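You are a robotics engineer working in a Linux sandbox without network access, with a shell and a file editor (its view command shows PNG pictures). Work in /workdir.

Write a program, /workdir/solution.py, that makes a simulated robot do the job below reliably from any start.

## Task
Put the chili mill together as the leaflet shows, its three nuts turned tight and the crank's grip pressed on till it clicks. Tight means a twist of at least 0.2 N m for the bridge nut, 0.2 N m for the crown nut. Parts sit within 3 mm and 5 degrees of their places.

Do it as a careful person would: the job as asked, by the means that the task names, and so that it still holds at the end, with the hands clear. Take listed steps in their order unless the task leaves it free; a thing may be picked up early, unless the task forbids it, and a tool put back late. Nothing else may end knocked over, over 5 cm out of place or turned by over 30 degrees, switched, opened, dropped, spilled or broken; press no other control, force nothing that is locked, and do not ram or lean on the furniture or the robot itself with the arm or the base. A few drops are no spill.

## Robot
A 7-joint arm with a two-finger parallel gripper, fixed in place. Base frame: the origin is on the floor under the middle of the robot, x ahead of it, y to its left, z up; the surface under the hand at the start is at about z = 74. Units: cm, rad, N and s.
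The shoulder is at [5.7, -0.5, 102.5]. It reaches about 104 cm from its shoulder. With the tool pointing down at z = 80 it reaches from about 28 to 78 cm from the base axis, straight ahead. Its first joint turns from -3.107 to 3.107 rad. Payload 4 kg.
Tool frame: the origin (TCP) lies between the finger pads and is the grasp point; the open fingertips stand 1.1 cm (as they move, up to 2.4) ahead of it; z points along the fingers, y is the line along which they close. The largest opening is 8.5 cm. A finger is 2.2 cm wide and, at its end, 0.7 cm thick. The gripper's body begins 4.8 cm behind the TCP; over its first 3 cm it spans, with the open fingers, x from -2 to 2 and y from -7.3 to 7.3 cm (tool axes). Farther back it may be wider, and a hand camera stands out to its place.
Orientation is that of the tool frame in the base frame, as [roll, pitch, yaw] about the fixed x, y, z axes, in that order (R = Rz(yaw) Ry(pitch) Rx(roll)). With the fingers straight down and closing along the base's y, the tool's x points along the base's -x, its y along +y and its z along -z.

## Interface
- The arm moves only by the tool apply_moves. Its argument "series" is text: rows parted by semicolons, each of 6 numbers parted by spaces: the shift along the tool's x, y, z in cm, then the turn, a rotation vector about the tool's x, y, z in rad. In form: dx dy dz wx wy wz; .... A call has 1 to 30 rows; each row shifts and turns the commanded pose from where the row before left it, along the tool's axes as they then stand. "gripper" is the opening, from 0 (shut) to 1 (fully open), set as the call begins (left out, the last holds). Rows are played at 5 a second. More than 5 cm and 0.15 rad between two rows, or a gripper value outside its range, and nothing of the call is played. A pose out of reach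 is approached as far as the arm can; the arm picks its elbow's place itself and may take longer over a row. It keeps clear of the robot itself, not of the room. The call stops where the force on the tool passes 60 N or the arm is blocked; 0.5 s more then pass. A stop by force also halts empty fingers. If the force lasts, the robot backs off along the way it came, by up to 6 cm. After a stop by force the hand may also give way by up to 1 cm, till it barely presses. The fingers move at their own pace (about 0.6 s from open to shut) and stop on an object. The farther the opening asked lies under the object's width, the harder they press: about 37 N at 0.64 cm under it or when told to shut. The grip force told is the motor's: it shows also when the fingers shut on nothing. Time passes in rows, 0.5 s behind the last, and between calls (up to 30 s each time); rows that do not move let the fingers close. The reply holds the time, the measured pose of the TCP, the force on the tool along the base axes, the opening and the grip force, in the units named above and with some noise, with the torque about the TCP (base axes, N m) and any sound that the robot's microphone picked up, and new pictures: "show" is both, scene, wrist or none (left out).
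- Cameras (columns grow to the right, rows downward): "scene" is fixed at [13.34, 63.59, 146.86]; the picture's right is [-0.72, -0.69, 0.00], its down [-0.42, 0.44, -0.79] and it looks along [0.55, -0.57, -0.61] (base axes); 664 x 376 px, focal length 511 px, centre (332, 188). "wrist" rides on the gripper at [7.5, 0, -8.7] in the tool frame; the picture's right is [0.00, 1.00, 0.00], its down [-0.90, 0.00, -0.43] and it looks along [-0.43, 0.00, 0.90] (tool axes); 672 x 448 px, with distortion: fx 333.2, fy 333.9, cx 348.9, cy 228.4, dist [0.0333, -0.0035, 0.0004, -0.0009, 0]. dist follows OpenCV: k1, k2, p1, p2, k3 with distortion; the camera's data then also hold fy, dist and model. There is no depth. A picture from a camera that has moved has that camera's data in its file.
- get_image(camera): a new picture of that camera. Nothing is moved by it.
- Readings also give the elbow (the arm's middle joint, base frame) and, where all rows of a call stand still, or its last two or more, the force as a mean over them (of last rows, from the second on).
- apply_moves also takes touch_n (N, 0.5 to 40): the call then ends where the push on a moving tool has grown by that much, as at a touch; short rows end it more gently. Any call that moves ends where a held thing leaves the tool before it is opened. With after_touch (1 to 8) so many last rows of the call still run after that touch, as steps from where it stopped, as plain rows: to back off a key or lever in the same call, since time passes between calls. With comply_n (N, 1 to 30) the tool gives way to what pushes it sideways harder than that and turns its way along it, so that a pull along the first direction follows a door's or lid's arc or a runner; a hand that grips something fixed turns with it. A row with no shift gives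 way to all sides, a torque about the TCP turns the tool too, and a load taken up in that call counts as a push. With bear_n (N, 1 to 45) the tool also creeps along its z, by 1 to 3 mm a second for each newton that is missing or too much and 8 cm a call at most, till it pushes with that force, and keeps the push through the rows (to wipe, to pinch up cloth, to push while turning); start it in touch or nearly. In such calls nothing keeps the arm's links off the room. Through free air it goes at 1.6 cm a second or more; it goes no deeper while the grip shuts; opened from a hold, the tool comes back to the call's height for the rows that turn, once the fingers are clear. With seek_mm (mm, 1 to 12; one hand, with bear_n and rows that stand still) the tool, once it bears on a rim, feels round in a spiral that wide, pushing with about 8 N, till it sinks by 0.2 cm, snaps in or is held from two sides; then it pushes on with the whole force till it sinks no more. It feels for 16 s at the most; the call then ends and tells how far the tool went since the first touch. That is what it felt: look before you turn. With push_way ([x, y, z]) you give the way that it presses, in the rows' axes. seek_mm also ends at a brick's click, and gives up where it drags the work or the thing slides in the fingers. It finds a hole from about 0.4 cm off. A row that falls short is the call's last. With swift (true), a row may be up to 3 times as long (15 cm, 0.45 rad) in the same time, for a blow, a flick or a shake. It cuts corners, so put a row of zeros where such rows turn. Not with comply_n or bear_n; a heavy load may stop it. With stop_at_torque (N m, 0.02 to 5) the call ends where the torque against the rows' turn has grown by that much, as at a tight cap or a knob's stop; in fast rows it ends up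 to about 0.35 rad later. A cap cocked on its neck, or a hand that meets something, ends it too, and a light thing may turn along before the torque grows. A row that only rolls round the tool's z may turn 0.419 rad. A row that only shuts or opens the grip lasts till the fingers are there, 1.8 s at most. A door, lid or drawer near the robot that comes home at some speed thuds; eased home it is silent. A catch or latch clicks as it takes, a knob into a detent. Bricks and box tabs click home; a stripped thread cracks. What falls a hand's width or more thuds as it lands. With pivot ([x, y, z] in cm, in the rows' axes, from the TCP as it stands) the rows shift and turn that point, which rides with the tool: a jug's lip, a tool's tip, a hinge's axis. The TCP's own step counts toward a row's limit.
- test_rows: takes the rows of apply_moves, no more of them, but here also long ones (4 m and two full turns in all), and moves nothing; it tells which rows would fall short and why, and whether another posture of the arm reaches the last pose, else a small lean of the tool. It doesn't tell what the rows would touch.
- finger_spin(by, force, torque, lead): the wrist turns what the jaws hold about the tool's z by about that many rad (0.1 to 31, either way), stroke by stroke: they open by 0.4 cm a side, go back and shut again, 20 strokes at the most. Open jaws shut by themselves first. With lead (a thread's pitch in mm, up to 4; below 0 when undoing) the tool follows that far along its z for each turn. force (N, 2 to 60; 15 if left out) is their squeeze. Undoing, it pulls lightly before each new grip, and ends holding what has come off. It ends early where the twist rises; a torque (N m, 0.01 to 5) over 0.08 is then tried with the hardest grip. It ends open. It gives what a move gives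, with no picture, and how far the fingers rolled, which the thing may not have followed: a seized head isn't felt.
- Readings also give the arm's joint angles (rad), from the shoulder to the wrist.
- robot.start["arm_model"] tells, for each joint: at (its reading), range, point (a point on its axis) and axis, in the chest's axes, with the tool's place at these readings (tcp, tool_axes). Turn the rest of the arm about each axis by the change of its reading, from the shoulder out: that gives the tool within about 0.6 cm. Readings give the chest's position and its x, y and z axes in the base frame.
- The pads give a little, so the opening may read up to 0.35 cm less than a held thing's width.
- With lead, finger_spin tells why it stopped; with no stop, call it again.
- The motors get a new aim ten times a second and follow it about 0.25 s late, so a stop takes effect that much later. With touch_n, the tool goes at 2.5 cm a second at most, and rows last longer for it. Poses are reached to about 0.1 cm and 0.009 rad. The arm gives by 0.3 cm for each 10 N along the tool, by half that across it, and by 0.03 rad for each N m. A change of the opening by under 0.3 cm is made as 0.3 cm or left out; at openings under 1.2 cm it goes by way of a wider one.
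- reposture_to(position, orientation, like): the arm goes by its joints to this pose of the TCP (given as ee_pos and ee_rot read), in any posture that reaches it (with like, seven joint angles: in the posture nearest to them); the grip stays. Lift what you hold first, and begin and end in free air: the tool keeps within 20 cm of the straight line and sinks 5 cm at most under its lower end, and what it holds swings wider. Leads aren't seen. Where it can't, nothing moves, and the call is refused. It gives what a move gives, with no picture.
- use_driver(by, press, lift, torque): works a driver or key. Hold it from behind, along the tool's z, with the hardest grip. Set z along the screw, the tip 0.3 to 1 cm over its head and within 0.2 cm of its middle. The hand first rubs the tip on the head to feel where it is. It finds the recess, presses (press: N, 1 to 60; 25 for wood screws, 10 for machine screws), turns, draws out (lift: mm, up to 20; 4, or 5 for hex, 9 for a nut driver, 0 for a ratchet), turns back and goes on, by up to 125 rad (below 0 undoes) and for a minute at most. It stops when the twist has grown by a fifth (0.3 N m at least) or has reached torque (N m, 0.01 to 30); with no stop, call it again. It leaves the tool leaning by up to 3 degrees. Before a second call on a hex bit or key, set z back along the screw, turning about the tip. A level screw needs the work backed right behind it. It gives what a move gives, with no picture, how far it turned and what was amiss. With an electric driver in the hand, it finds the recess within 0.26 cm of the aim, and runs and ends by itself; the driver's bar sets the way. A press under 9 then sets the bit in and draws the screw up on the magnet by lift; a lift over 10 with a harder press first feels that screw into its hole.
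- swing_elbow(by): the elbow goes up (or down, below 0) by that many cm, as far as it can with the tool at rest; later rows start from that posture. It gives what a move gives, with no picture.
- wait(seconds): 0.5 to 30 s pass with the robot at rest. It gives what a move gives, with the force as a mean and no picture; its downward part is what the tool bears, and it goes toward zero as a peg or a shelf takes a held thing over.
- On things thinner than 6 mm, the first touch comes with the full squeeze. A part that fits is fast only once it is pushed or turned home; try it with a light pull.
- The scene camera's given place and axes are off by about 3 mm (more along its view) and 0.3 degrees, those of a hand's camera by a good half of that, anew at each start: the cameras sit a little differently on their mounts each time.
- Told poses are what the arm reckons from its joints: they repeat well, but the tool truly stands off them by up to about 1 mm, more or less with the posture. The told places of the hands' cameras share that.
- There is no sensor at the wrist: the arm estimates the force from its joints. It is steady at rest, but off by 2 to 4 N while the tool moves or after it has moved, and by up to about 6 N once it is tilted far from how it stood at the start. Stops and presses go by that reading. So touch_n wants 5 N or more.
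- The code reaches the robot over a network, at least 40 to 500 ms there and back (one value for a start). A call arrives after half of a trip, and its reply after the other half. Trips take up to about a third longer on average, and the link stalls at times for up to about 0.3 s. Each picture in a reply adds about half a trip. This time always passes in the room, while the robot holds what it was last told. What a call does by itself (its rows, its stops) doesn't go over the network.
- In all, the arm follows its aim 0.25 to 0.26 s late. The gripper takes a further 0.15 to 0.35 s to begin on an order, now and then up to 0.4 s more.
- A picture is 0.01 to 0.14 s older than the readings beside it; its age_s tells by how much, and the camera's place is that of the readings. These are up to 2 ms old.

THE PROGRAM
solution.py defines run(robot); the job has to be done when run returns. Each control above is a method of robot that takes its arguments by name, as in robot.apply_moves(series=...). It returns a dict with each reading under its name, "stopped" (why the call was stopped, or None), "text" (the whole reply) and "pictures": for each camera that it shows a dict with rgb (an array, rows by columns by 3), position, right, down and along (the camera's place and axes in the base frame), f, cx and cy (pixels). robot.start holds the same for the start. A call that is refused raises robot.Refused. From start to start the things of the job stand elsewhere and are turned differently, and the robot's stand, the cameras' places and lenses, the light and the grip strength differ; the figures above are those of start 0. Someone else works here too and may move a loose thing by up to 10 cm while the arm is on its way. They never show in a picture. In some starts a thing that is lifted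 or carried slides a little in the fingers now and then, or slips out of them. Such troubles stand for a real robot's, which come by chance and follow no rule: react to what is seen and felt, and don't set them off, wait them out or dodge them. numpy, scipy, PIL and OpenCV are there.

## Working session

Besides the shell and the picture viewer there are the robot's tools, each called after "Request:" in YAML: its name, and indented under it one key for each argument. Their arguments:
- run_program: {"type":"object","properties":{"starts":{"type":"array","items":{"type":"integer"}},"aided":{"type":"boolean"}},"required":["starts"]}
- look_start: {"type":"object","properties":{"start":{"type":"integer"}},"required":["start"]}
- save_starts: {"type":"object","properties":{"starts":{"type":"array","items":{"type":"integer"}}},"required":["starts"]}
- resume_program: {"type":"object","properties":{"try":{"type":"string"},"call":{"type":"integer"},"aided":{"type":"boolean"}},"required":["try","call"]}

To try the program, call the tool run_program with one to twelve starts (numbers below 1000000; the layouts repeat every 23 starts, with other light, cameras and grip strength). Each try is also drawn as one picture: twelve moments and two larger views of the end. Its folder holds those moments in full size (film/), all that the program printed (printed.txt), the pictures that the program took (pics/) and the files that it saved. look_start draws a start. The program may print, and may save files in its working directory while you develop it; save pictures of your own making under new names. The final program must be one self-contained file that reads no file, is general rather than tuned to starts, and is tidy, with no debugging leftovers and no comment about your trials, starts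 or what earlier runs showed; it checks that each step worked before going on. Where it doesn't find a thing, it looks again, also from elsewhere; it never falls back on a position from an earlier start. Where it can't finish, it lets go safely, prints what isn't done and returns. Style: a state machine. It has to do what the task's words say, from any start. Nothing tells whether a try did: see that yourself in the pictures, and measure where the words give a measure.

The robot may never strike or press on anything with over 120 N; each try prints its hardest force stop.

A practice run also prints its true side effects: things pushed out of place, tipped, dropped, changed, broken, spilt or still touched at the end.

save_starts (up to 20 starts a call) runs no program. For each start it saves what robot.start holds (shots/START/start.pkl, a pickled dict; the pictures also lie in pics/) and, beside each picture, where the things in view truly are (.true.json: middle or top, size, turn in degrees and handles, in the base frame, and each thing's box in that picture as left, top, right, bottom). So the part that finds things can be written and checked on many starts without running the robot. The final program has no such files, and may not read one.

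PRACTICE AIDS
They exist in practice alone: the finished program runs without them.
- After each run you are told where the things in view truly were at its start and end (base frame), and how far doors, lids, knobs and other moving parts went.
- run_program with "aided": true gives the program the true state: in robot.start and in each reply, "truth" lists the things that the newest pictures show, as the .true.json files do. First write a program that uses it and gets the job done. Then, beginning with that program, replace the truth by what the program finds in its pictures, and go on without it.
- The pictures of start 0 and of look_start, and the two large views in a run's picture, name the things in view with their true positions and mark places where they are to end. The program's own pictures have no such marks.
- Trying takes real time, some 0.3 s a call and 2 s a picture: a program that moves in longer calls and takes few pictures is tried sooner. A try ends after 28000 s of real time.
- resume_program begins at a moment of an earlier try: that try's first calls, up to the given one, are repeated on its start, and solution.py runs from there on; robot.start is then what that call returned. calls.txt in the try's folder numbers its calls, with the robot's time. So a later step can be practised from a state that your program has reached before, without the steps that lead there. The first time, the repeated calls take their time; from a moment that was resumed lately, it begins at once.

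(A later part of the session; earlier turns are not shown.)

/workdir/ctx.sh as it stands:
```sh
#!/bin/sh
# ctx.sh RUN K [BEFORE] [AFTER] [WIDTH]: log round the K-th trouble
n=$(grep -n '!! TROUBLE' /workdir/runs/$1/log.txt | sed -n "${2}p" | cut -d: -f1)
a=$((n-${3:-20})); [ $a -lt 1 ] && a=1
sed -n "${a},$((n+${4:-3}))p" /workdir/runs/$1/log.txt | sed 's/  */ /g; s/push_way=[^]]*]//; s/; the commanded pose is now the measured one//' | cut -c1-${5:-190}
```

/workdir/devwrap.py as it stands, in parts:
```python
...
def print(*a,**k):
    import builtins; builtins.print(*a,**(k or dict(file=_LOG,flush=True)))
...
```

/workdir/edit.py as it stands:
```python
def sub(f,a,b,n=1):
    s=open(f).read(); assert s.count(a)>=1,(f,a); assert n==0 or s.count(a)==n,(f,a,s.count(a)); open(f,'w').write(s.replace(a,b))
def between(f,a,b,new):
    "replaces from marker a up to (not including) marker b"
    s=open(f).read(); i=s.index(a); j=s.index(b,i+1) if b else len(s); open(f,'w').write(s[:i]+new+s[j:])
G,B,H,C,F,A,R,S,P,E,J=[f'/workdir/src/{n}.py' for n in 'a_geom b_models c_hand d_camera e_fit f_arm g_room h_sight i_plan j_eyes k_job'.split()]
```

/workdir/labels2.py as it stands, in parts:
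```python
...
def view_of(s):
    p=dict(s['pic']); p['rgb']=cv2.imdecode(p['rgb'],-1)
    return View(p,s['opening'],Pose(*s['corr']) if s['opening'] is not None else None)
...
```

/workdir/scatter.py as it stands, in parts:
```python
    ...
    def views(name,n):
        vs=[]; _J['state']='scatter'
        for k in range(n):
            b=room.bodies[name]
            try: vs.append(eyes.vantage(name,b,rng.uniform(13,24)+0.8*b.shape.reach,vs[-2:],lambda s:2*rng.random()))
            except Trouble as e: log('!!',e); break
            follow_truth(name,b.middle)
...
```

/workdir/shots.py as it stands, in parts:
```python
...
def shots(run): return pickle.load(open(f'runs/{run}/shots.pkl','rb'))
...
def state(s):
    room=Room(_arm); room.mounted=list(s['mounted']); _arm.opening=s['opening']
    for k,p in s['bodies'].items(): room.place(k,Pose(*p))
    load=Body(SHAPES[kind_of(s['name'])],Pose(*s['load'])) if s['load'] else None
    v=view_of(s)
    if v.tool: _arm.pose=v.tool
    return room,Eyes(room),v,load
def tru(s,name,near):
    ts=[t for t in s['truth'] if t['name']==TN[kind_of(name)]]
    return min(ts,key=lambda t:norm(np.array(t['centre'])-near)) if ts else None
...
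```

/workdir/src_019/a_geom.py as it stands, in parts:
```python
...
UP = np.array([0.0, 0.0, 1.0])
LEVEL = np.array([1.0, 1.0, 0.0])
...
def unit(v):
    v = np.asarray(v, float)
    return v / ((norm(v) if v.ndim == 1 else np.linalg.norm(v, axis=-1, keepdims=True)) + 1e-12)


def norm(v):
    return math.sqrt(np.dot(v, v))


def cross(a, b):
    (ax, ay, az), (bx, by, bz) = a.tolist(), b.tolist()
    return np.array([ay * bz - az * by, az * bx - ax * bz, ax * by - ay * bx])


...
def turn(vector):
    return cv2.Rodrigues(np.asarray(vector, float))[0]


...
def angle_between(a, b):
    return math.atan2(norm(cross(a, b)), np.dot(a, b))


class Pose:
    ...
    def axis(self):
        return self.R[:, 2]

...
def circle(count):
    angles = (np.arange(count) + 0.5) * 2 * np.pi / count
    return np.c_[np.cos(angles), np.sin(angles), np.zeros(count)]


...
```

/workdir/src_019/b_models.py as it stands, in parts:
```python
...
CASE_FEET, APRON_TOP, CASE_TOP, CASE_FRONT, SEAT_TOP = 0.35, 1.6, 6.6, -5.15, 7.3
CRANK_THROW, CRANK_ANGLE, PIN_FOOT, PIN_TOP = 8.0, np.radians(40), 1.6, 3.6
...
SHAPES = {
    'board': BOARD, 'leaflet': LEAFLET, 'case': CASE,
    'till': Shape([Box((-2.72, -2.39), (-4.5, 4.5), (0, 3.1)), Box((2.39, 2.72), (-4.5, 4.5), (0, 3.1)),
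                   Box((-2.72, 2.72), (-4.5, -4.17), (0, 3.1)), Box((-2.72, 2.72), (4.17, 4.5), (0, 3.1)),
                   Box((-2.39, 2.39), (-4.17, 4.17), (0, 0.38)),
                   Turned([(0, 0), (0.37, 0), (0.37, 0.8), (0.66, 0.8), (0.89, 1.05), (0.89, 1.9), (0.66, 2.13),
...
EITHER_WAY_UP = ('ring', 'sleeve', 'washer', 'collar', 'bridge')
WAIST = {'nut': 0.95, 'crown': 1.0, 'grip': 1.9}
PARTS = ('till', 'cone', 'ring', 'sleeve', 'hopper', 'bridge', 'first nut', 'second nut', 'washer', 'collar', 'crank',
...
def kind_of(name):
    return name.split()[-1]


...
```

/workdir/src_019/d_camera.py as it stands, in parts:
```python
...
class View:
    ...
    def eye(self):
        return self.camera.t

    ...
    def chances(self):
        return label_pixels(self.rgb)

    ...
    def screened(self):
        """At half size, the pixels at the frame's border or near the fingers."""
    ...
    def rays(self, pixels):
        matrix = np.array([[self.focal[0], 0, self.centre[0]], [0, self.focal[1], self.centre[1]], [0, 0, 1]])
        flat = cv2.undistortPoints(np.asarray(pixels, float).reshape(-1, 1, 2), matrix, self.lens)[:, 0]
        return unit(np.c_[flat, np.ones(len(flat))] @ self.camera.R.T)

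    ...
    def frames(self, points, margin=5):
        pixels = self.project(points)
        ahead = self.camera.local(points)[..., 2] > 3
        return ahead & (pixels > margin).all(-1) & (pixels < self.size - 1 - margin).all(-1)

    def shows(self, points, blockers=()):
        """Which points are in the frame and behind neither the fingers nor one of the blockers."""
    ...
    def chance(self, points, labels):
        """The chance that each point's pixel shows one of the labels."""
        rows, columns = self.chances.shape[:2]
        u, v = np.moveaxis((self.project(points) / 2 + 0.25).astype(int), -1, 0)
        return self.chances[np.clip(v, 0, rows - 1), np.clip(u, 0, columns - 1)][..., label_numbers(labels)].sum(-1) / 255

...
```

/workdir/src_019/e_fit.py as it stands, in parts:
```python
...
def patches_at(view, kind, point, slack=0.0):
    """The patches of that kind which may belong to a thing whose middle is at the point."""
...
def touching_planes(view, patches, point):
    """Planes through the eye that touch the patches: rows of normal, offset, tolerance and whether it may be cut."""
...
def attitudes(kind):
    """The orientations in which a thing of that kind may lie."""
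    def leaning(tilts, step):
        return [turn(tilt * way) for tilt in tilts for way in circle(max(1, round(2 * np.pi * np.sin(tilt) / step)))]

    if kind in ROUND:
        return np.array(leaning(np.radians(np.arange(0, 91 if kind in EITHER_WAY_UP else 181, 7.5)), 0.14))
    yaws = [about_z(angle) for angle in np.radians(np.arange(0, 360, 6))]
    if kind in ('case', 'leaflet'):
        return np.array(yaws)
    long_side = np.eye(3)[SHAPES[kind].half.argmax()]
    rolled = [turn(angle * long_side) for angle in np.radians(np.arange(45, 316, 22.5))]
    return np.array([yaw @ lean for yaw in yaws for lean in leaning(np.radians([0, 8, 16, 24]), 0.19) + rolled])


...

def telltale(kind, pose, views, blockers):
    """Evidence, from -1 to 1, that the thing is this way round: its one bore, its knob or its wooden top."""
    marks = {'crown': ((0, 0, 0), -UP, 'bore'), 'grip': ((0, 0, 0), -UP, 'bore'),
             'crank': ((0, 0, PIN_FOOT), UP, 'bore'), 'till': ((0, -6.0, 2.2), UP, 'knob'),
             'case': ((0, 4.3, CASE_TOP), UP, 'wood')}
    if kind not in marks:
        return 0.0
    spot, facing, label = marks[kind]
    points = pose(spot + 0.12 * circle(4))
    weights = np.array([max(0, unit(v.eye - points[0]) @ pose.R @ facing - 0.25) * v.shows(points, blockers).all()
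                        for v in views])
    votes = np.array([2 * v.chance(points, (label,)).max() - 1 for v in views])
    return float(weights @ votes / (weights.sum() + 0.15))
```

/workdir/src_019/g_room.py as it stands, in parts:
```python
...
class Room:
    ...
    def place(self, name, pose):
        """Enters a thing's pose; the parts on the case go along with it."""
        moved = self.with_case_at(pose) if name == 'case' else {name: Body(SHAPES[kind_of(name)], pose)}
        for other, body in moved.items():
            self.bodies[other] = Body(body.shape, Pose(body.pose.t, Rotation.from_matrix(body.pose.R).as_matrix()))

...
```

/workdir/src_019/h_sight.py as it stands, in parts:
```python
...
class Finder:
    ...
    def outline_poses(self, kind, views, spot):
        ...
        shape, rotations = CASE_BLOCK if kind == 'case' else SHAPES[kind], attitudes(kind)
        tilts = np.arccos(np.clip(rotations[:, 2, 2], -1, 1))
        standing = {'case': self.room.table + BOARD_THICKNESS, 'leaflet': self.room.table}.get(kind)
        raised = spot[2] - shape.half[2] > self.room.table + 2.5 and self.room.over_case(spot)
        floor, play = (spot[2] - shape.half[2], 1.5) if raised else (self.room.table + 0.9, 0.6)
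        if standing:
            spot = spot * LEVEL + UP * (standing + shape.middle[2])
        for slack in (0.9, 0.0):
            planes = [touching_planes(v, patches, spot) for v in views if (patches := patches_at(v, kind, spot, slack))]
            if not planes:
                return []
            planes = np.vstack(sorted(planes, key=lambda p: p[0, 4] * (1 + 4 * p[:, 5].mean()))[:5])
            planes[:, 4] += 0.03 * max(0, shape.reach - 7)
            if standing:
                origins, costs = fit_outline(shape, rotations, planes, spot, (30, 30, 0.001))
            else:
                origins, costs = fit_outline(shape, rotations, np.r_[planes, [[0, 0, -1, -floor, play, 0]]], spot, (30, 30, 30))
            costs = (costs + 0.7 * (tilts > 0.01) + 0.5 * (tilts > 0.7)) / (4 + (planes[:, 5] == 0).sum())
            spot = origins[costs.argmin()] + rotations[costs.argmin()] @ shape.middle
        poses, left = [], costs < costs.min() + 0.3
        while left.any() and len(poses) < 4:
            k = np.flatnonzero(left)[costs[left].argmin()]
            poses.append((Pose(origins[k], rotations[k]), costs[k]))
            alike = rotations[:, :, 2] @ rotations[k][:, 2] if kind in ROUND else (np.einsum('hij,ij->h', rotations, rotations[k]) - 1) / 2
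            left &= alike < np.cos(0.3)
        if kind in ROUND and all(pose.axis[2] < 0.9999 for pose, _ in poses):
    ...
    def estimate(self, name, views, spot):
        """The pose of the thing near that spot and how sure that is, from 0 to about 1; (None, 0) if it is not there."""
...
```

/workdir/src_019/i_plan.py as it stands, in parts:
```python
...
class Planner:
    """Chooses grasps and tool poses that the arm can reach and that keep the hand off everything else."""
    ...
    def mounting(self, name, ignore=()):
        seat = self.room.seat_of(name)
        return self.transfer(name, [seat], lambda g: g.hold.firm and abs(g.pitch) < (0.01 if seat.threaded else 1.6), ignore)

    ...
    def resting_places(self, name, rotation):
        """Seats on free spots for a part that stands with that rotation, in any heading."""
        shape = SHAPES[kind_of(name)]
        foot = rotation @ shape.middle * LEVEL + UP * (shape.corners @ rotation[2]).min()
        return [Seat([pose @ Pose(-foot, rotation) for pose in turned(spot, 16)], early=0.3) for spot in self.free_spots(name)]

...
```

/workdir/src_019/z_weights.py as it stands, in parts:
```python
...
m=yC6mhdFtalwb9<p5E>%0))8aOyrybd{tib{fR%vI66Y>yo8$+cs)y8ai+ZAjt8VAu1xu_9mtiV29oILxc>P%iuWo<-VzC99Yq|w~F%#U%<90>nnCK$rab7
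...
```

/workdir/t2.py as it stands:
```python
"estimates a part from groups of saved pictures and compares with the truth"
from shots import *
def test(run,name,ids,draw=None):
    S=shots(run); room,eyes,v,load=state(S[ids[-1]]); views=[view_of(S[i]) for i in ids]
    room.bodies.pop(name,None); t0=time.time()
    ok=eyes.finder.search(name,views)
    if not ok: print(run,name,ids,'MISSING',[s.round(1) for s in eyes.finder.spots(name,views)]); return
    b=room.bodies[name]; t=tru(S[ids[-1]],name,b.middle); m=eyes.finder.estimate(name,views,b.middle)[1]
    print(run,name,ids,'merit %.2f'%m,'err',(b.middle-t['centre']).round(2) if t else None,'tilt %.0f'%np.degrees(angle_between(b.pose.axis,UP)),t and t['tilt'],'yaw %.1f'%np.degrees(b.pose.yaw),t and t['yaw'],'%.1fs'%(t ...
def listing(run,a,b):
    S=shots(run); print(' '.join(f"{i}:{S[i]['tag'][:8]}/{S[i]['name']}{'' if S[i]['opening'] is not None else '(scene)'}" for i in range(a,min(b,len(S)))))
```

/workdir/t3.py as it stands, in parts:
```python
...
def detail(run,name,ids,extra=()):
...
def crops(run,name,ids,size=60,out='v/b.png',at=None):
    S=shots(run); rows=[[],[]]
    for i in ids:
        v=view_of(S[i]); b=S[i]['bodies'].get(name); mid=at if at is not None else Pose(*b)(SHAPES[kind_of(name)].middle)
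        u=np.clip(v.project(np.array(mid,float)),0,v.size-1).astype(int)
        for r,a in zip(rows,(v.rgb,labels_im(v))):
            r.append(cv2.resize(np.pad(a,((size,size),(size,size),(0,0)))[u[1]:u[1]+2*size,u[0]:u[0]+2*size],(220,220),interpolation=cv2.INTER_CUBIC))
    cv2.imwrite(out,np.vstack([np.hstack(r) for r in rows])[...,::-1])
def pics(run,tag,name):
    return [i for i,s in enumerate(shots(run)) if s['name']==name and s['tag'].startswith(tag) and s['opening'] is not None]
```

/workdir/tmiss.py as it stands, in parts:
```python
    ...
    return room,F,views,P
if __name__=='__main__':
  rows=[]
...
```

View /workdir/v/b.png

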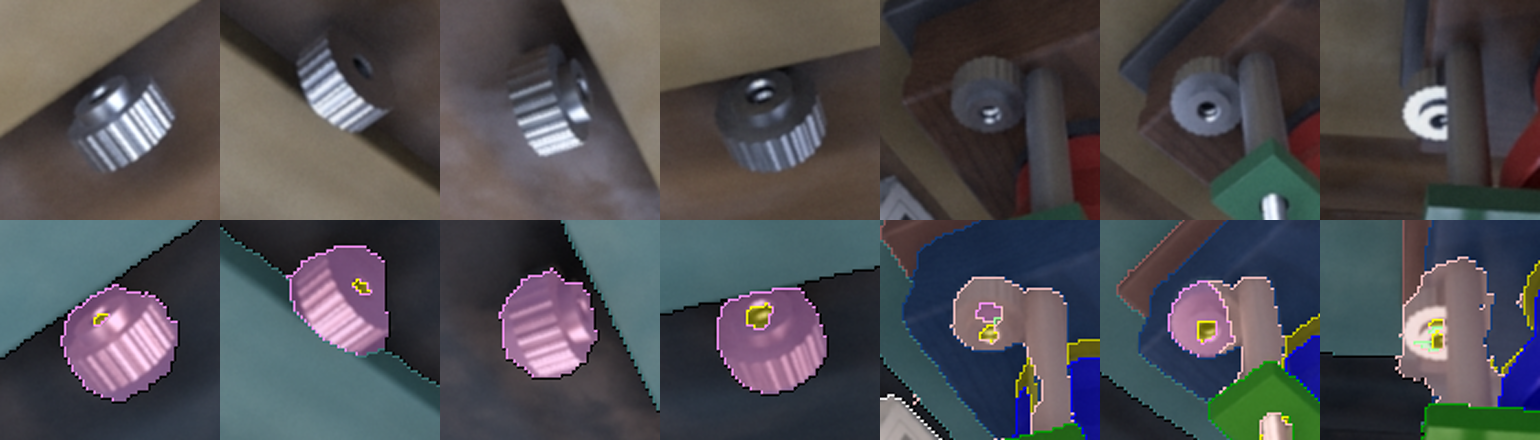

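```bash
cd /workdir; awk '/== plan_mounting grip/{f=1} f' runs/019_start153/log.txt | grep -E "^==|transfer|TROUBLE|estimate: grip [2-5]|confirm|in_hand" | head -75 | cut -c1-170
```

```text
== plan_mounting grip
  estimate: grip 2 views merit 1.37 at [ 50.03 -46.08  75.59] axis [ 0.17 -0.99 -0.  ] err [-0.07 -0.08  0.19] tilt 90/90 (0.3s)
  transfer: grip NONE (0.6s)
  transfer: grip NONE (0.6s)
  transfer: grip NONE (0.6s)
  transfer: grip pitch 90 cost 1.4+0.0 open 4.8 (0.0s)
== take grip
  confirm: [ 0.01 -0.03 -0.  ] err [-0.05 -0.12  0.19] tilt 90/90 (0.1s)
  in_hand: moved [-0.07 -0.    0.  ] turned 0.0 share 0.53 err [-0.03 -0.11  0.18] tilt 90/90 (0.0s)
== lift grip left -16.92
== carry grip left -13.92
== align grip left 2.57
  in_hand: moved [-0.16 -0.01  0.16] turned 0.4 share 0.58 err [-0.21  0.06 -0.05] tilt 90/90 (0.3s)
== insert grip left 2.36
== release grip left 0.03
== choose grip
== plan_mounting grip
  estimate: grip 2 views merit 1.32 at [ 52.42 -33.54  76.59] axis [ 0.73 -0.69 -0.  ] err [-0.08 -0.04 -0.01] tilt 90/90 (0.2s)
  transfer: grip NONE (0.6s)
  transfer: grip NONE (0.6s)
  transfer: grip NONE (0.6s)
  transfer: grip pitch 90 cost 1.4+0.0 open 4.8 (0.0s)
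== take grip
  confirm: [-0.06  0.06 -0.  ] err [-0.13  0.02 -0.01] tilt 90/90 (0.1s)
  in_hand: moved [-0.04 -0.01 -0.  ] turned -0.1 share 0.49 err [-0.15 -0.   -0.04] tilt 90/90 (0.0s)
== lift grip left -0.03
== carry grip left 3.00
== align grip left 2.54
  in_hand: moved [ 0.   -0.   -0.01] turned -0.0 share 0.66 err [-0.17 -0.16  0.  ] tilt 90/90 (0.0s)
== insert grip left 2.52
== release grip left 0.02
== choose grip
== plan_mounting grip
  estimate: grip 2 views merit 1.31 at [62.9   4.81 76.59] axis [ 1.    0.02 -0.  ] err [-0.1  -0.09 -0.01] tilt 90/90 (0.3s)
  transfer: grip NONE (0.6s)
  transfer: grip NONE (0.6s)
  transfer: grip NONE (0.6s)
  transfer: grip pitch 90 cost 1.4+0.0 open 4.8 (0.0s)
== take grip
  confirm: [-0.02 -0.02 -0.  ] err [-0.12 -0.12 -0.01] tilt 90/90 (0.1s)
  in_hand: moved [-0.03 -0.01 -0.01] turned -0.2 share 0.63 err [-0.13 -0.16 -0.02] tilt 90/90 (0.0s)
== lift grip left -0.00
== carry grip left 3.07
== align grip left 2.55
  in_hand: moved [-0.03 -0.    0.  ] turned 0.1 share 0.66 err [-0.13 -0.15  0.  ] tilt 90/91 (0.0s)
== insert grip left 2.54
== release grip left 0.05
== choose grip
== plan_mounting grip
  estimate: grip 2 views merit 1.36 at [62.99  4.77 76.59] axis [ 1.   -0.01 -0.  ] err [-0.01 -0.13 -0.01] tilt 90/90 (0.3s)
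  transfer: grip NONE (0.6s)
  transfer: grip NONE (0.6s)
  transfer: grip NONE (0.6s)
  transfer: grip pitch 90 cost 1.4+0.0 open 4.8 (0.0s)
== take grip
  confirm: [-0.05 -0.02 -0.  ] err [-0.07 -0.14 -0.01] tilt 90/90 (0.1s)
  in_hand: moved [ 0.03 -0.01 -0.01] turned -0.1 share 0.64 err [-0.03 -0.11 -0.01] tilt 90/90 (0.0s)
== lift grip left 0.03
== carry grip left 3.15
== align grip left 2.61
  in_hand: moved [-0.09 -0.    0.05] turned 0.7 share 0.58 err [-0.19  0.06  0.02] tilt 89/90 (0.3s)
== insert grip left 2.52
== release grip left 0.00
== choose grip
== plan_mounting grip
  estimate: grip 2 views merit 1.30 at [ 52.12 -33.75  76.59] axis [ 0.72 -0.7  -0.  ] err [-0.08 -0.05 -0.01] tilt 90/90 (0.2s)
  transfer: grip NONE (0.6s)
  transfer: grip NONE (0.6s)
  transfer: grip NONE (0.7s)
  transfer: grip pitch 90 cost 1.4+0.0 open 4.8 (0.0s)
== take grip
  confirm: [-0.04  0.05 -0.  ] err [-0.12  0.01 -0.01] tilt 90/90 (0.1s)
  in_hand: moved [-0.05 -0.01 -0.  ] turned -0.1 share 0.49 err [-0.13 -0.   -0.  ] tilt 90/90 (0.0s)
== lift grip left 0.03
== carry grip left 3.11
```

```bash
cd /workdir; ./ctx.sh 019_start140 1 12 32 170; echo ------; ./ctx.sh 019_start142 1 8 12 170
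```

```text
 #404 picture 105 wrist
 in_hand: moved [ 0.01 -0.01 0.01] turned -0.0 share 0.57 err [-0.08 0.05 -0.02] tilt 90/90 (0.0s)
== lift grip left -16.02
 #405 t1421 4 rows -> [ 52.58 -16.24 81.28] F[ 0.5 0.3 -0.9] w2.81 
== carry grip left -12.94
 #406 t1428 30 rows -> [ 56.05 -16.18 86.17] F[ 1.3 -0.4 0.4] w2.81 
 #407 t1436 30 rows -> [ 59.53 -16.2 96.22] F[ 3.6 -1.9 1.9] w2.81 
 #408 t1438 6 rows -> [ 73.5 -16.27 99.65] F[ 2.1 -1.8 2.1] w2.81 
== align grip left 4.43
 #409 picture 106 wrist
 in_hand: moved [ 0. -0. -0.04] turned -0.0 share 0.66 err [ 0.04 -0.02 0.05] tilt 1/2 (0.0s)
 mill_again: share False case [ 69.7 -10.57 75.19] -89.78 (0.0s)
!! TROUBLE the mill is not where it was
align: the mill is not where it was
== recover grip left 4.40
 #410 t1439 3 rows -> [ 73.5 -16.28 99.61] F[ 2.2 -1.7 2.1] w2.81 
== set_aside grip left 4.40
 #411 picture 107 scene
 #412 picture 108 wrist
== lift grip left 4.38
 #413 t1442 4 rows -> [ 73.5 -16.25 102.61] F[ 3.3 -1.4 1.9] w2.81 
== carry grip left 7.40
 #414 t1448 26 rows -> [ 55.44 -24.31 84.86] F[ 0.6 -1.1 0.5] w2.81 
 #415 t1451 7 rows touch_n=18 -> [ 51.18 -26.21 80.71] F[ 0.3 -0.3 1. ] w2.81 
== align grip left 2.57
 #416 picture 109 wrist
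 in_hand: moved [0.05 0.01 0.04] turned -3.8 share 0.62 err [ 0.04 -0.07 0. ] tilt 86/90 (0.3s)
== carry grip left 2.41
 #417 t1456 18 rows touch_n=18 -> [ 51.99 -25.75 80.82] F[ 0.2 -0.7 0.3] w2.81 out of reach, approached as far as the arm can: row 11 (row 11: joint 7 at its end (1 is at
!! TROUBLE the arm did not get there: out of reach
carry: the arm did not get there: out of reach
== recover grip left 2.33
 #418 t1458 3 rows -> [ 51.99 -25.75 80.81] F[ 0.1 -0.6 0.3] w2.81 
== set_aside grip left 2.32
 #419 picture 110 scene
 #420 picture 111 wrist
== lift grip left 2.33
 #421 t1460 4 rows -> [ 51.88 -25.74 83.75] F[ 1.2 -0.7 -0.5] w2.81 
== carry grip left 5.27
 #422 t1461 8 rows touch_n=18 -> [ 51.89 -25.75 83.73] F[ 1.2 -0.6 -0.4] w2.81 out of reach, approached as far as the arm can: row 1 (row 1: joint 7 at its end (1 is at t
!! TROUBLE the arm did not get there: out of reach
carry: the arm did not get there: out of reach
== recover grip left 5.25
 #423 t1462 3 rows -> [ 51.89 -25.75 83.73] F[ 1.2 -0.6 -0.3] w2.81 
== set_aside grip left 5.25
------
== lift grip left -15.92
 #408 t1501 4 rows -> [ 56.81 -27.53 81. ] F[-0.9 1.7 -3.2] w2.81 
== carry grip left -12.94
 #409 t1506 21 rows -> [ 66.49 -3.76 100.34] F[-1.2 -0.8 -0.2] w2.81 
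== align grip left 4.56
 #410 picture 106 wrist
 in_hand: moved [-0.02 -0.01 0.02] turned -0.0 share 0.61 err [ 0.02 0.03 -0.01] tilt 0/0 (0.0s)
 mill_again: share False case [60.68 -7.86 75.2 ] 3.82 (0.0s)
!! TROUBLE the mill is not where it was
align: the mill is not where it was
== recover grip left 4.54
 #411 t1508 3 rows -> [ 66.49 -3.75 100.34] F[-1.3 -0.9 -0.3] w2.81 
== set_aside grip left 4.56
 #412 picture 107 scene
 #413 picture 108 wrist
== lift grip left 4.54
 #414 t1511 3 rows touch_n=9 -> [ 66.47 -3.74 101.37] F[-1.9 -1.2 -1. ] w2.81 
== carry grip left 5.59
 #415 t1514 11 rows -> [ 51.65 -33.1 86.1 ] F[-2.1 -1.5 -0.6] w2.81 
 #416 t1519 5 rows touch_n=18 -> [ 51.57 -32.32 81.14] F[-0.5 -1. -0.9] w2.81 
== align grip left 2.65
```

```bash
cd /workdir; export OPENBLAS_NUM_THREADS=1; python - <<'E'
from t3 import *
S=shots('019_start140')
for i in range(104,118): print(i,S[i]['tag'],np.round(S[i]['q'],2), view_of(S[i]).tool.axis.round(2) if S[i]['opening'] else '')
S=shots('019_start153'); i=pics('019_start153','plan_m','grip')[-1]; room,eyes,v,load=state(S[i]); pl=Planner(room)
for seat in pl.resting_places('grip',turn([0,np.pi/2,0])):
    out=[]
    for p in seat.poses:
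        room.place('grip',p); m=pl.mounting('grip'); out.append(f"{p.axis@unit((p.t-room.arm.shoulder)*LEVEL):.1f}:"+(f'{m[0].cost:.1f}' if m else '-'))
    print(p.t.round(),' '.join(out))
E
./ctx.sh 019_start140 4 3 30 150 | grep -v picture
```

```text
104 take [ 0.14  1.    0.75  1.29 -0.4   1.32 -2.27] [-0.32 -0.1  -0.94]
105 take [ 0.13  1.03  0.73  1.35 -0.42  1.24 -2.24] [-0.32 -0.1  -0.94]
106 align [ 0.65  1.2   1.53  2.    0.65 -0.95  1.52] [ 0.88 -0.31 -0.36]
107 set_aside [ 0.65  1.2   1.53  2.    0.65 -0.95  1.52] 
108 set_aside [ 0.65  1.2   1.53  2.    0.65 -0.95  1.52] [ 0.88 -0.31 -0.36]
109 align [ 0.03  0.8   0.91  1.96  1.81 -0.68 -1.83] [ 0.32 -0.13 -0.94]
110 set_aside [ 0.33  1.61  1.93  1.74  1.6  -1.65 -3.06] 
111 set_aside [ 0.33  1.61  1.93  1.74  1.6  -1.65 -3.06] [ 0.03 -0.28 -0.96]
112 set_aside [ 0.32  1.56  1.96  1.72  1.65 -1.67 -3.05] 
113 set_aside [ 0.32  1.56  1.96  1.72  1.65 -1.67 -3.05] [ 0.03 -0.28 -0.96]
114 survey [-0.46  0.94  0.17  0.61 -0.52  1.74 -1.23] [ 0.07  0.39 -0.92]
115 survey [-0.15  0.92  0.01  0.49 -0.01  1.73  0.5 ] [-0.01  0.   -1.  ]
116 survey [ 0.2   0.26 -0.05  1.71  0.02  0.9  -0.01] [ 0.26  0.06 -0.96]
117 survey [-0.13  0.26  0.14  1.72 -0.06  0.9   0.05] [ 0.26 -0.06 -0.96]
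[ 50. -31.  77.] 0.8:0.9 0.5:0.3 0.2:0.5 -0.2:0.6 -0.6:0.9 -0.8:1.5 -1.0:1.0 -1.0:1.0 -0.8:2.0 -0.6:0.9 -0.2:1.3 0.2:0.7 0.5:0.3 0.8:0.9 1.0:- 1.0:-
[61.  6. 77.] 1.0:- 0.9:- 0.7:0.9 0.4:0.3 0.1:0.9 -0.3:0.8 -0.7:0.8 -0.9:1.2 -1.0:0.8 -1.0:1.1 -0.8:1.3 -0.5:3.0 -0.1:- 0.3:- 0.6:- 0.9:-
[50.  3. 77.] 1.0:0.2 0.9:0.4 0.7:0.4 0.4:0.5 0.0:0.5 -0.4:1.0 -0.7:1.4 -0.9:1.1 -1.0:1.4 -0.9:1.4 -0.8:1.2 -0.5:1.0 -0.1:0.5 0.3:2.2 0.6:- 0.9:1.9
 #426 t1465 4 rows -> [ 51.9 -25.82 86.81] F[ 1.1 -0.2 -1.5] w2.81 
== carry grip left 8.33
 #427 t1466 2 rows -> [ 51.93 -25.74 86.67] F[ 0.9 -0.4 -1.3] w2.81 out of reach, approached as far as the arm can: row 1 (row 1: joint 7 at its end (
!! TROUBLE the arm did not get there: out of reach
carry: the arm did not get there: out of reach
== recover grip left 8.19
 #428 t1467 3 rows -> [ 51.94 -25.73 86.69] F[ 0.8 -0.3 -1.3] w2.81 
 #429 t1474 30 rows touch_n=6.0 -> [ 51.96 -25.46 78.7 ] F[0.6 1. 0.7] w2.81 out of reach, approached as far as the arm can: row 28 (row 28: joint 7 a
 #430 t1475 3 rows gripper=0.47 -> [ 51.95 -25.47 78.7 ] F[0.6 1.1 0.9] w4.00 
 #431 t1477 5 rows -> [ 51.82 -24.31 82.51] F[ 1.2 0. -0.2] w4.00 
== survey grip
 #432 t1479 4 rows -> [ 51.85 -24.29 89.54] F[ 0.9 -1.3 -0.6] w4.00 
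 #433 t1480 3 rows -> [ 51.87 -24.34 96.55] F[ 1.3 -0.5 -0.5] w4.00 
 #434 t1481 2 rows -> [ 51.86 -24.3 103.49] F[0.6 0.6 0.8] w4.00 
 #435 t1482 2 rows -> [ 51.85 -24.24 110.45] F[1.1 0. 0.1] w4.00 
 #436 t1503 reposture_to position=[ 43.13 -19.63 110. ] orientation=[ 3.14 0. -0.49] like=[-0.49 0.3 0. 1.4 0. 1.4 0. ] -> [ 43.17 -19.64 109.99] F[ 0
 #437 t1505 3 rows gripper=1.0 -> [ 43.17 -19.64 109.99] F[ 0.5 0.1 -0.1] w8.53 
 #438 t1509 14 rows -> [ 65.57 -19.36 99.39] F[ 0.5 -0.9 0.5] w8.53 
 mill_again: share True case [ 69.64 -10.72 75.19] -89.79 (0.2s)
 #440 t1514 21 rows -> [ 69.62 -9.71 101.84] F[0.6 0.2 0.5] w8.53 
 mill_again: share True case [ 69.72 -10.63 75.19] -90.23 (0.2s)
 #442 t1518 8 rows -> [ 52.67 11.61 100.88] F[1. 0.1 0.3] w8.53 
 #444 t1520 7 rows -> [ 52.79 -11.18 100.92] F[ 0.9 -0.2 0.1] w8.53 
 #446 t1523 7 rows -> [ 52.57 -33.72 100.92] F[ 1.1 -0.4 0.4] w8.53 
 #448 t1525 5 rows -> [ 69.42 -31.72 101. ] F[ 0.8 -0.6 0.1] w8.53 
 #450 t1528 6 rows -> [ 69.1 -10.32 100.87] F[ 0.9 -0.9 0.7] w8.53 
 #452 t1530 6 rows -> [ 68.95 11. 100.95] F[0.5 0. 0.8] w8.53 
```

```bash
cd /workdir; sed -n 1,61p src/d_camera.py; grep -n "bore" render.py labels2.py labels.py src/a_geom.py | head
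```

```text
# ---------------------------------------------------------------- pictures

WIDTHS = (12, 16, 28, 28, 36, 36, 36, 36, 36, 36, 36, 28, 16, 20, len(LABELS))


@functools.lru_cache(None)
def network():
    """The weights and biases of the small U-Net that labels pixels."""
    data = zlib.decompress(base64.b85decode(''.join(WEIGHTS.split())))
    layers, at = [], 0
    for taps, inputs, outputs in zip([9] * 13 + [1], WIDTHS, WIDTHS[1:]):
        scale, bias = np.frombuffer(data, '<f4', 2 * outputs, at).reshape(2, outputs)
        steps = np.frombuffer(data, np.int8, taps * inputs * outputs, at + 8 * outputs)
        layers.append((steps.reshape(taps, inputs, outputs) * scale, bias))
        at += 8 * outputs + steps.size
    return layers


def label_pixels(rgb):
    """For each pixel, at half size, the chance of each label."""
    layers = iter(network())

    def convolve(x):
        weights, bias = next(layers)
        padded = np.pad(x, ((1, 1), (1, 1), (0, 0)))
        taps = (padded[k // 3:k // 3 + x.shape[0], k % 3:k % 3 + x.shape[1]] @ weights[k] for k in range(9))
        return np.maximum(sum(taps, bias), 0)

    def blocks(x):
        return x.reshape(x.shape[0] // 2, 2, x.shape[1] // 2, 2, -1).swapaxes(1, 2)

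    rows, columns = rgb.shape[:2]
    x = np.log((rgb + 12.0) / (rgb.mean() + 12)) @ (4 * np.eye(3) - 0.85)
    x = blocks(np.pad(x.astype(np.float32), ((0, -rows % 32), (0, -columns % 32), (0, 0))))
    levels = [convolve(x.reshape(*x.shape[:2], 12))]
    for _ in range(4):
        levels.append(convolve(convolve(blocks(levels[-1]).mean((2, 3)))))
    x = levels.pop()
    while levels:
        x = convolve(x.repeat(2, 0).repeat(2, 1) + levels.pop())
    weights, bias = next(layers)
    scores = x[:rows // 2, :columns // 2] @ weights[0] + bias
    scores = np.exp(np.maximum(scores - scores.max(-1, keepdims=True), -12))
    return (scores * (255.4 / scores.sum(-1, keepdims=True))).astype(np.uint8)


def label_numbers(names):
    return [LABELS.index(name) for name in names]


class Patch:
    """A connected stretch of a picture: the rays of its outline, and where something may cut that outline."""

    def __init__(self, view, outline, area, cut):
        self.area, self.cut = area, cut
        self.rays = view.rays(outline)
        self.pixel = (outline.min(0) + outline.max(0)) / 2
        self.ray = view.rays(self.pixel)[0]

render.py:10:    o=s.at.local(o); d=d@s.at.R; T=np.full(len(d),np.inf); bore=np.zeros(len(d),bool)
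render.py:15:            ok=(r<=max(r0,r1))&((r>=lo)|small)&(t>0)&(t<T); T[ok]=t[ok]; bore[ok]=(r<lo)[ok]
render.py:21:                z=o[2]+t*d[:,2]; ok=(D>0)&(z>=min(z0,z1))&(z<=max(z0,z1))&(t>0)&(t<T); T[ok]=t[ok]; bore[ok]=False
render.py:22:    return T,bore
render.py:34:            d=rays[idx]@b.pose.R; t,bore=(hit_box if isinstance(s,Box) else hit_turned)(s,o,d,grow)
render.py:36:            if bore is not None: lab[bore]=LI['bore']
render.py:38:            for x,y,z,r,up in b.shape.bores:
render.py:39:                p=o+d*np.where(fin,t,0)[:,None]; lab[fin&(np.abs(p[:,2]-z)<0.01)&(np.hypot(p[:,0]-x,p[:,1]-y)<r)]=LI['bore']
src/a_geom.py:228:    def __init__(self, solids, bores=()):
src/a_geom.py:229:        self.solids, self.bores = solids, bores
```

```bash
cd /workdir; export OPENBLAS_NUM_THREADS=1; cat > bench.py <<'E'
"bench.py OUT PATTERN...: estimates from the close views of each inspection, against the truth"
from t2 import *
import multiprocessing as mp
def one(run):
    S=shots(run); groups=[]; out=[]
    for i,s in enumerate(S):
        if s['opening'] is None or not s['tag'] or not s['tag'].startswith(('plan_m','scatter')) or not s['truth']: continue
        if groups and groups[-1][-1]==i-1 and S[i-1]['name']==s['name']: groups[-1].append(i)
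        else: groups.append([i])
    seen=collections.Counter()
    for g in groups:
        name=S[g[0]]['name']; seen[name]+=1
        if name not in S[g[0]]['bodies'] or seen[name]>3 or len(g)<2: continue
        room,eyes,v,load=state(S[g[0]]); views=[view_of(S[i]) for i in g[:3]]; mid=room.bodies[name].middle
        t=tru(S[g[0]],name,mid)
        if t is None or norm(mid-t['centre'])>3: continue
        if len(views)>2 and not views[2].frames(mid,100): views=views[:2]
        for k in range(1,len(views)+1):
            p,m=eyes.finder.estimate(name,views[:k],mid); t=tru(S[g[k-1]],name,mid) or t
            if p is None: out.append((run,name,g[:k],0,9,99,t['tilt'])); continue
            mid=p(SHAPES[kind_of(name)].middle); tilt=np.degrees(angle_between(p.axis,UP)); d=abs(tilt-t['tilt'])
            if kind_of(name) in EITHER_WAY_UP: d=min(d,abs(180-tilt-t['tilt']))
            out.append((run,name,g[:k],m,norm(mid-t['centre']),d,t['tilt']))
    return out
def report(R):
    for k in (1,2,3):
        r=[x for x in R if len(x[2])==k]; bad=[x for x in r if x[4]>0.32 or x[5]>9]; good=np.array([x[3] for x in r if x not in bad])
        print(k,'views',len(r),'bad',len(bad),'good merits',np.percentile(good,[0,2,10,50]).round(2))
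        if k>1:
            for x in bad: print('    ',x[0],x[1],x[2],'merit %.2f err %.2f tilt err %.0f of %d'%x[3:])
            print('     low:',[(x[0][4:],x[1],round(x[3],2)) for x in r if x not in bad and x[3]<0.95])
if __name__=='__main__':
    runs=sorted(os.path.basename(d) for p in sys.argv[2:] for d in glob.glob('runs/'+p))
    R=sum(mp.Pool(2).map(one,runs,1),[]); pickle.dump(R,open(sys.argv[1],'wb')); report(R)
E
time python bench.py v/b0.pkl '018_*' '019_*'
```

```text
1 views 338 bad 87 good merits [0.96 1.03 1.18 1.33]
2 views 338 bad 9 good merits [0.8  0.93 1.12 1.3 ]
     018_start116 till [12, 13] merit 0.83 err 0.15 tilt err 153 of 11
     018_start117 till [19, 20] merit 0.92 err 0.07 tilt err 144 of 17
     018_start124 till [12, 13] merit 0.80 err 0.25 tilt err 180 of 0
     018_start135 ring [27, 28] merit 0.67 err 8.46 tilt err 0 of 0
     019_start146 second nut [61, 62] merit 0.78 err 0.47 tilt err 46 of 90
     019_start146 second nut [80, 81] merit 0.30 err 0.98 tilt err 157 of 180
     019_start146 second nut [95, 96] merit 0.00 err 9.00 tilt err 99 of 180
     019_start150 till [12, 13] merit 0.91 err 0.41 tilt err 1 of 15
     019_start160 hopper [40, 41] merit 0.00 err 9.00 tilt err 99 of 0
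     low: [('start117', 'cone', np.float64(0.84)), ('start117', 'second nut', np.float64(0.95)), ('start121', 'till', np.float64(0.91)), ('start121', 'cone', np.float64(0.86)), ('start132', 'bridge', np.float64(0.89)), ('start132', 'bridge', np.float64(0.86)), ('start140', 'cone', np.float64(0.95)), ('start150', 'till', np.float64(0.86)), ('start153', 'till', np.float64(0.8))]
3 views 34 bad 6 good merits [0.38 0.53 0.84 1.03]
     018_start117 till [19, 20, 21] merit 0.80 err 0.08 tilt err 144 of 17
     018_start135 ring [27, 28, 29] merit 0.00 err 9.00 tilt err 99 of 0
     019_start146 second nut [61, 62, 63] merit 0.72 err 0.30 tilt err 90 of 90
     019_start146 second nut [80, 81, 82] merit 0.00 err 9.00 tilt err 99 of 180
     019_start146 second nut [95, 96, 97] merit 0.00 err 9.00 tilt err 99 of 0
     019_start160 hopper [40, 41, 42] merit 0.00 err 9.00 tilt err 99 of 0
     low: [('start117', 'cone', np.float64(0.81)), ('start117', 'second nut', np.float64(0.38)), ('start121', 'cone', np.float64(0.9)), ('start140', 'cone', np.float64(0.88)), ('start150', 'till', np.float64(0.85)), ('start150', 'till', np.float64(0.65))]
real	1m45.554s
user	3m24.951s
sys	0m1.233s
```

```bash
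cd /workdir; export OPENBLAS_NUM_THREADS=1; python - <<'E'
from edit import *
sub(B,"WAIST = {","""MOUTHS = {'cone': (0, 3.2), 'sleeve': (0, 3.5), 'nut': (0, 1.5), 'washer': (0, 0.5), 'collar': (0, 1.0), 'crown': (0,),
          'grip': (0,)}
MARKS = {'crank': [((0, 0, PIN_FOOT), UP, 'bore')], 'till': [((0, -6.0, 2.2), UP, 'knob')],
         'case': [((0, 4.3, CASE_TOP), UP, 'wood')],
         **{kind: [(UP * height, UP if height else -UP, 'bore') for height in MOUTHS[kind]] for kind in MOUTHS}}
WAIST = {""")
sub(C,'''    """A connected stretch of a picture: the rays of its outline, and where something may cut that outline."""
''','''    """A connected stretch of a picture: the rays of its outline, where something may cut that, and a ray to its bore."""
''')
sub(C,"""        self.ray = view.rays(self.pixel)[0]
""","""        self.ray = view.rays(self.pixel)[0]
        inside = cv2.fillPoly(np.zeros(view.screened.shape, np.uint8), [outline // 2], 1)
        bore = np.argwhere(inside & (view.chances[..., -1] > 127))[:, ::-1]
        self.bore = view.rays(2 * np.median(bore, axis=0) + 0.5)[0] if len(bore) > 1 else None
""")
sub(F,"""@functools.lru_cache(None)
def attitudes(kind):""",'''def bore_costs(kind, origins, rotations, eye, ray):
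    """For each pose of a round part, how badly a bore seen along the ray misses the mouth that faces the eye."""
    misses = np.ones(len(origins))
    for spot, facing, _ in MARKS[kind]:
        sight = eye - origins - rotations @ spot
        faces = (sight * (rotations @ facing)).sum(1) > 0
        misses[faces] = np.minimum(misses, np.linalg.norm(np.cross(ray, sight), axis=1))[faces]
    costs = 4 * np.log1p((misses / 0.3) ** 2)
    return costs - costs.min()


@functools.lru_cache(None)
def attitudes(kind):''')
sub(F,"for angle in np.radians(np.arange(45, 316, 22.5))]","for angle in np.radians(np.arange(45, 316, 22.5)) if kind != 'till']")
between(F,"def telltale(",None,'''def telltale(kind, pose, views, blockers):
    """Evidence, from -1 to 1, that the thing is this way round: its bore, its knob or its wooden top."""
    votes = weights = 0.0
    for (spot, facing, label), view in itertools.product(MARKS.get(kind, ()), views):
        points = pose(spot + 0.12 * circle(4))
        weight = max(0, unit(view.eye - points[0]) @ pose.R @ facing - 0.25) * view.shows(points, blockers).all()
        votes, weights = votes + weight * (2 * view.chance(points, (label,)).max() - 1), weights + weight
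    return float(votes / (weights + 0.15))
''')
sub(S,"""            planes = [touching_planes(v, patches, spot) for v in views if (patches := patches_at(v, kind, spot, slack))]
            if not planes:
                return []
""","""            marks = [(view, patches) for view in views if (patches := patches_at(view, kind, spot, slack))]
            if not marks:
                return []
            planes = [touching_planes(view, patches, spot) for view, patches in marks]
""")
sub(S,"""            costs = (costs + 0.7 *""","""            for view, (patch, *_) in marks:
                if kind in MOUTHS and view.tool and patch.bore is not None:
                    costs += bore_costs(kind, origins, rotations, view.eye, patch.bore)
            costs = (costs + 0.7 *""")
E
time python bench.py v/b1.pkl '018_*' '019_*' | sed 's/np.float64//g'
```

```text
1 views 338 bad 89 good merits [0.96 1.05 1.21 1.44]
2 views 338 bad 6 good merits [0.72 0.9  1.15 1.41]
     018_start116 till [12, 13] merit 0.76 err 0.21 tilt err 11 of 11
     018_start135 ring [27, 28] merit 0.67 err 8.46 tilt err 0 of 0
     019_start146 second nut [80, 81] merit 0.00 err 9.00 tilt err 99 of 180
     019_start146 second nut [95, 96] merit 0.00 err 9.00 tilt err 99 of 180
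     019_start150 till [12, 13] merit 0.91 err 0.39 tilt err 1 of 15
     019_start160 hopper [40, 41] merit 0.00 err 9.00 tilt err 99 of 0
     low: [('start117', 'till', (0.82)), ('start117', 'second nut', (0.87)), ('start121', 'till', (0.91)), ('start124', 'till', (0.72)), ('start132', 'bridge', (0.89)), ('start132', 'bridge', (0.86)), ('start146', 'second nut', (0.91)), ('start150', 'till', (0.86)), ('start153', 'till', (0.8))]
3 views 34 bad 4 good merits [0.36 0.53 0.84 1.15]
     018_start135 ring [27, 28, 29] merit 0.00 err 9.00 tilt err 99 of 0
     019_start146 second nut [80, 81, 82] merit 0.00 err 9.00 tilt err 99 of 180
     019_start146 second nut [95, 96, 97] merit 0.00 err 9.00 tilt err 99 of 0
     019_start160 hopper [40, 41, 42] merit 0.00 err 9.00 tilt err 99 of 0
     low: [('start117', 'till', (0.74)), ('start117', 'second nut', (0.36)), ('start150', 'till', (0.86)), ('start150', 'till', (0.65))]
real	1m38.079s
user	3m11.097s
sys	0m1.164s
```

```bash
cd /workdir; export OPENBLAS_NUM_THREADS=1; python - <<'E'
from t3 import *
rows=[]
for run,ids in (('018_start116',[12,13]),('018_start124',[12,13]),('018_start117',[19,20]),('019_start150',[12,13])):
    detail(run,'till',ids); a=cv2.imread('v/a.png')[:200]; crops(run,'till',ids,size=130); b=cv2.imread('v/b.png')[220:]
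    rows.append(np.hstack([cv2.resize(a,(600,300)),cv2.resize(b,(600,300))]))
cv2.imwrite('v/a.png',np.vstack(rows))
E
```

```text
truth [41.1, 25.9, 76.2] 11 -11.0 floor 74.0
start [41.12 25.9  76.12] tilt 16 yaw -13 cost 0.61 -> [ 0.02  0.03 -0.08] tilt 17 yaw -13 share 0.45 agreed 0.96 tell 0.36 unrest 0.37
start [41.21 25.93 75.88] tilt 8 yaw -12 cost 0.72 -> [ 0.17 -0.09  0.07] tilt 0 yaw -10 share 0.42 agreed 0.94 tell 0.76 unrest 0.47
truth [51.6, 29.6, 76.7] 0 156.0 floor 75.2
start [51.76 29.41 76.72] tilt 16 yaw 156 cost 0.70 -> [ 0.2  -0.07 -0.06] tilt 9 yaw 156 share 0.37 agreed 0.93 tell 0.83 unrest 0.60
start [51.61 29.52 76.81] tilt 16 yaw 150 cost 0.87 -> [ 0.03 -0.03  0.08] tilt 11 yaw 151 share 0.22 agreed 0.94 tell 0.83 unrest 0.60
truth [48.2, 5.6, 76.5] 17 -13.0 floor 74.0
start [48.15  5.44 76.26] tilt 16 yaw -13 cost 0.67 -> [-0.02 -0.21 -0.12] tilt 18 yaw -14 share 0.40 agreed 0.90 tell 0.77 unrest 0.28
start [48.05  5.58 75.78] tilt 8 yaw -12 cost 0.81 -> [-0.2  -0.16 -0.7 ] tilt 8 yaw -12 share 0.24 agreed 0.88 tell 0.82 unrest 0.21
truth [42.3, 8.7, 76.3] 15 -174.0 floor 74.0
start [41.95  8.57 76.  ] tilt 16 yaw 180 cost 0.65 -> [-0.32 -0.08 -0.23] tilt 14 yaw -176 share 0.30 agreed 0.92 tell 0.81 unrest 0.11
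start [42.1   8.67 76.15] tilt 8 yaw -174 cost 0.78 -> [-0.17 -0.12 -0.08] tilt 7 yaw -175 share 0.25 agreed 0.90 tell 0.82 unrest 0.02
```

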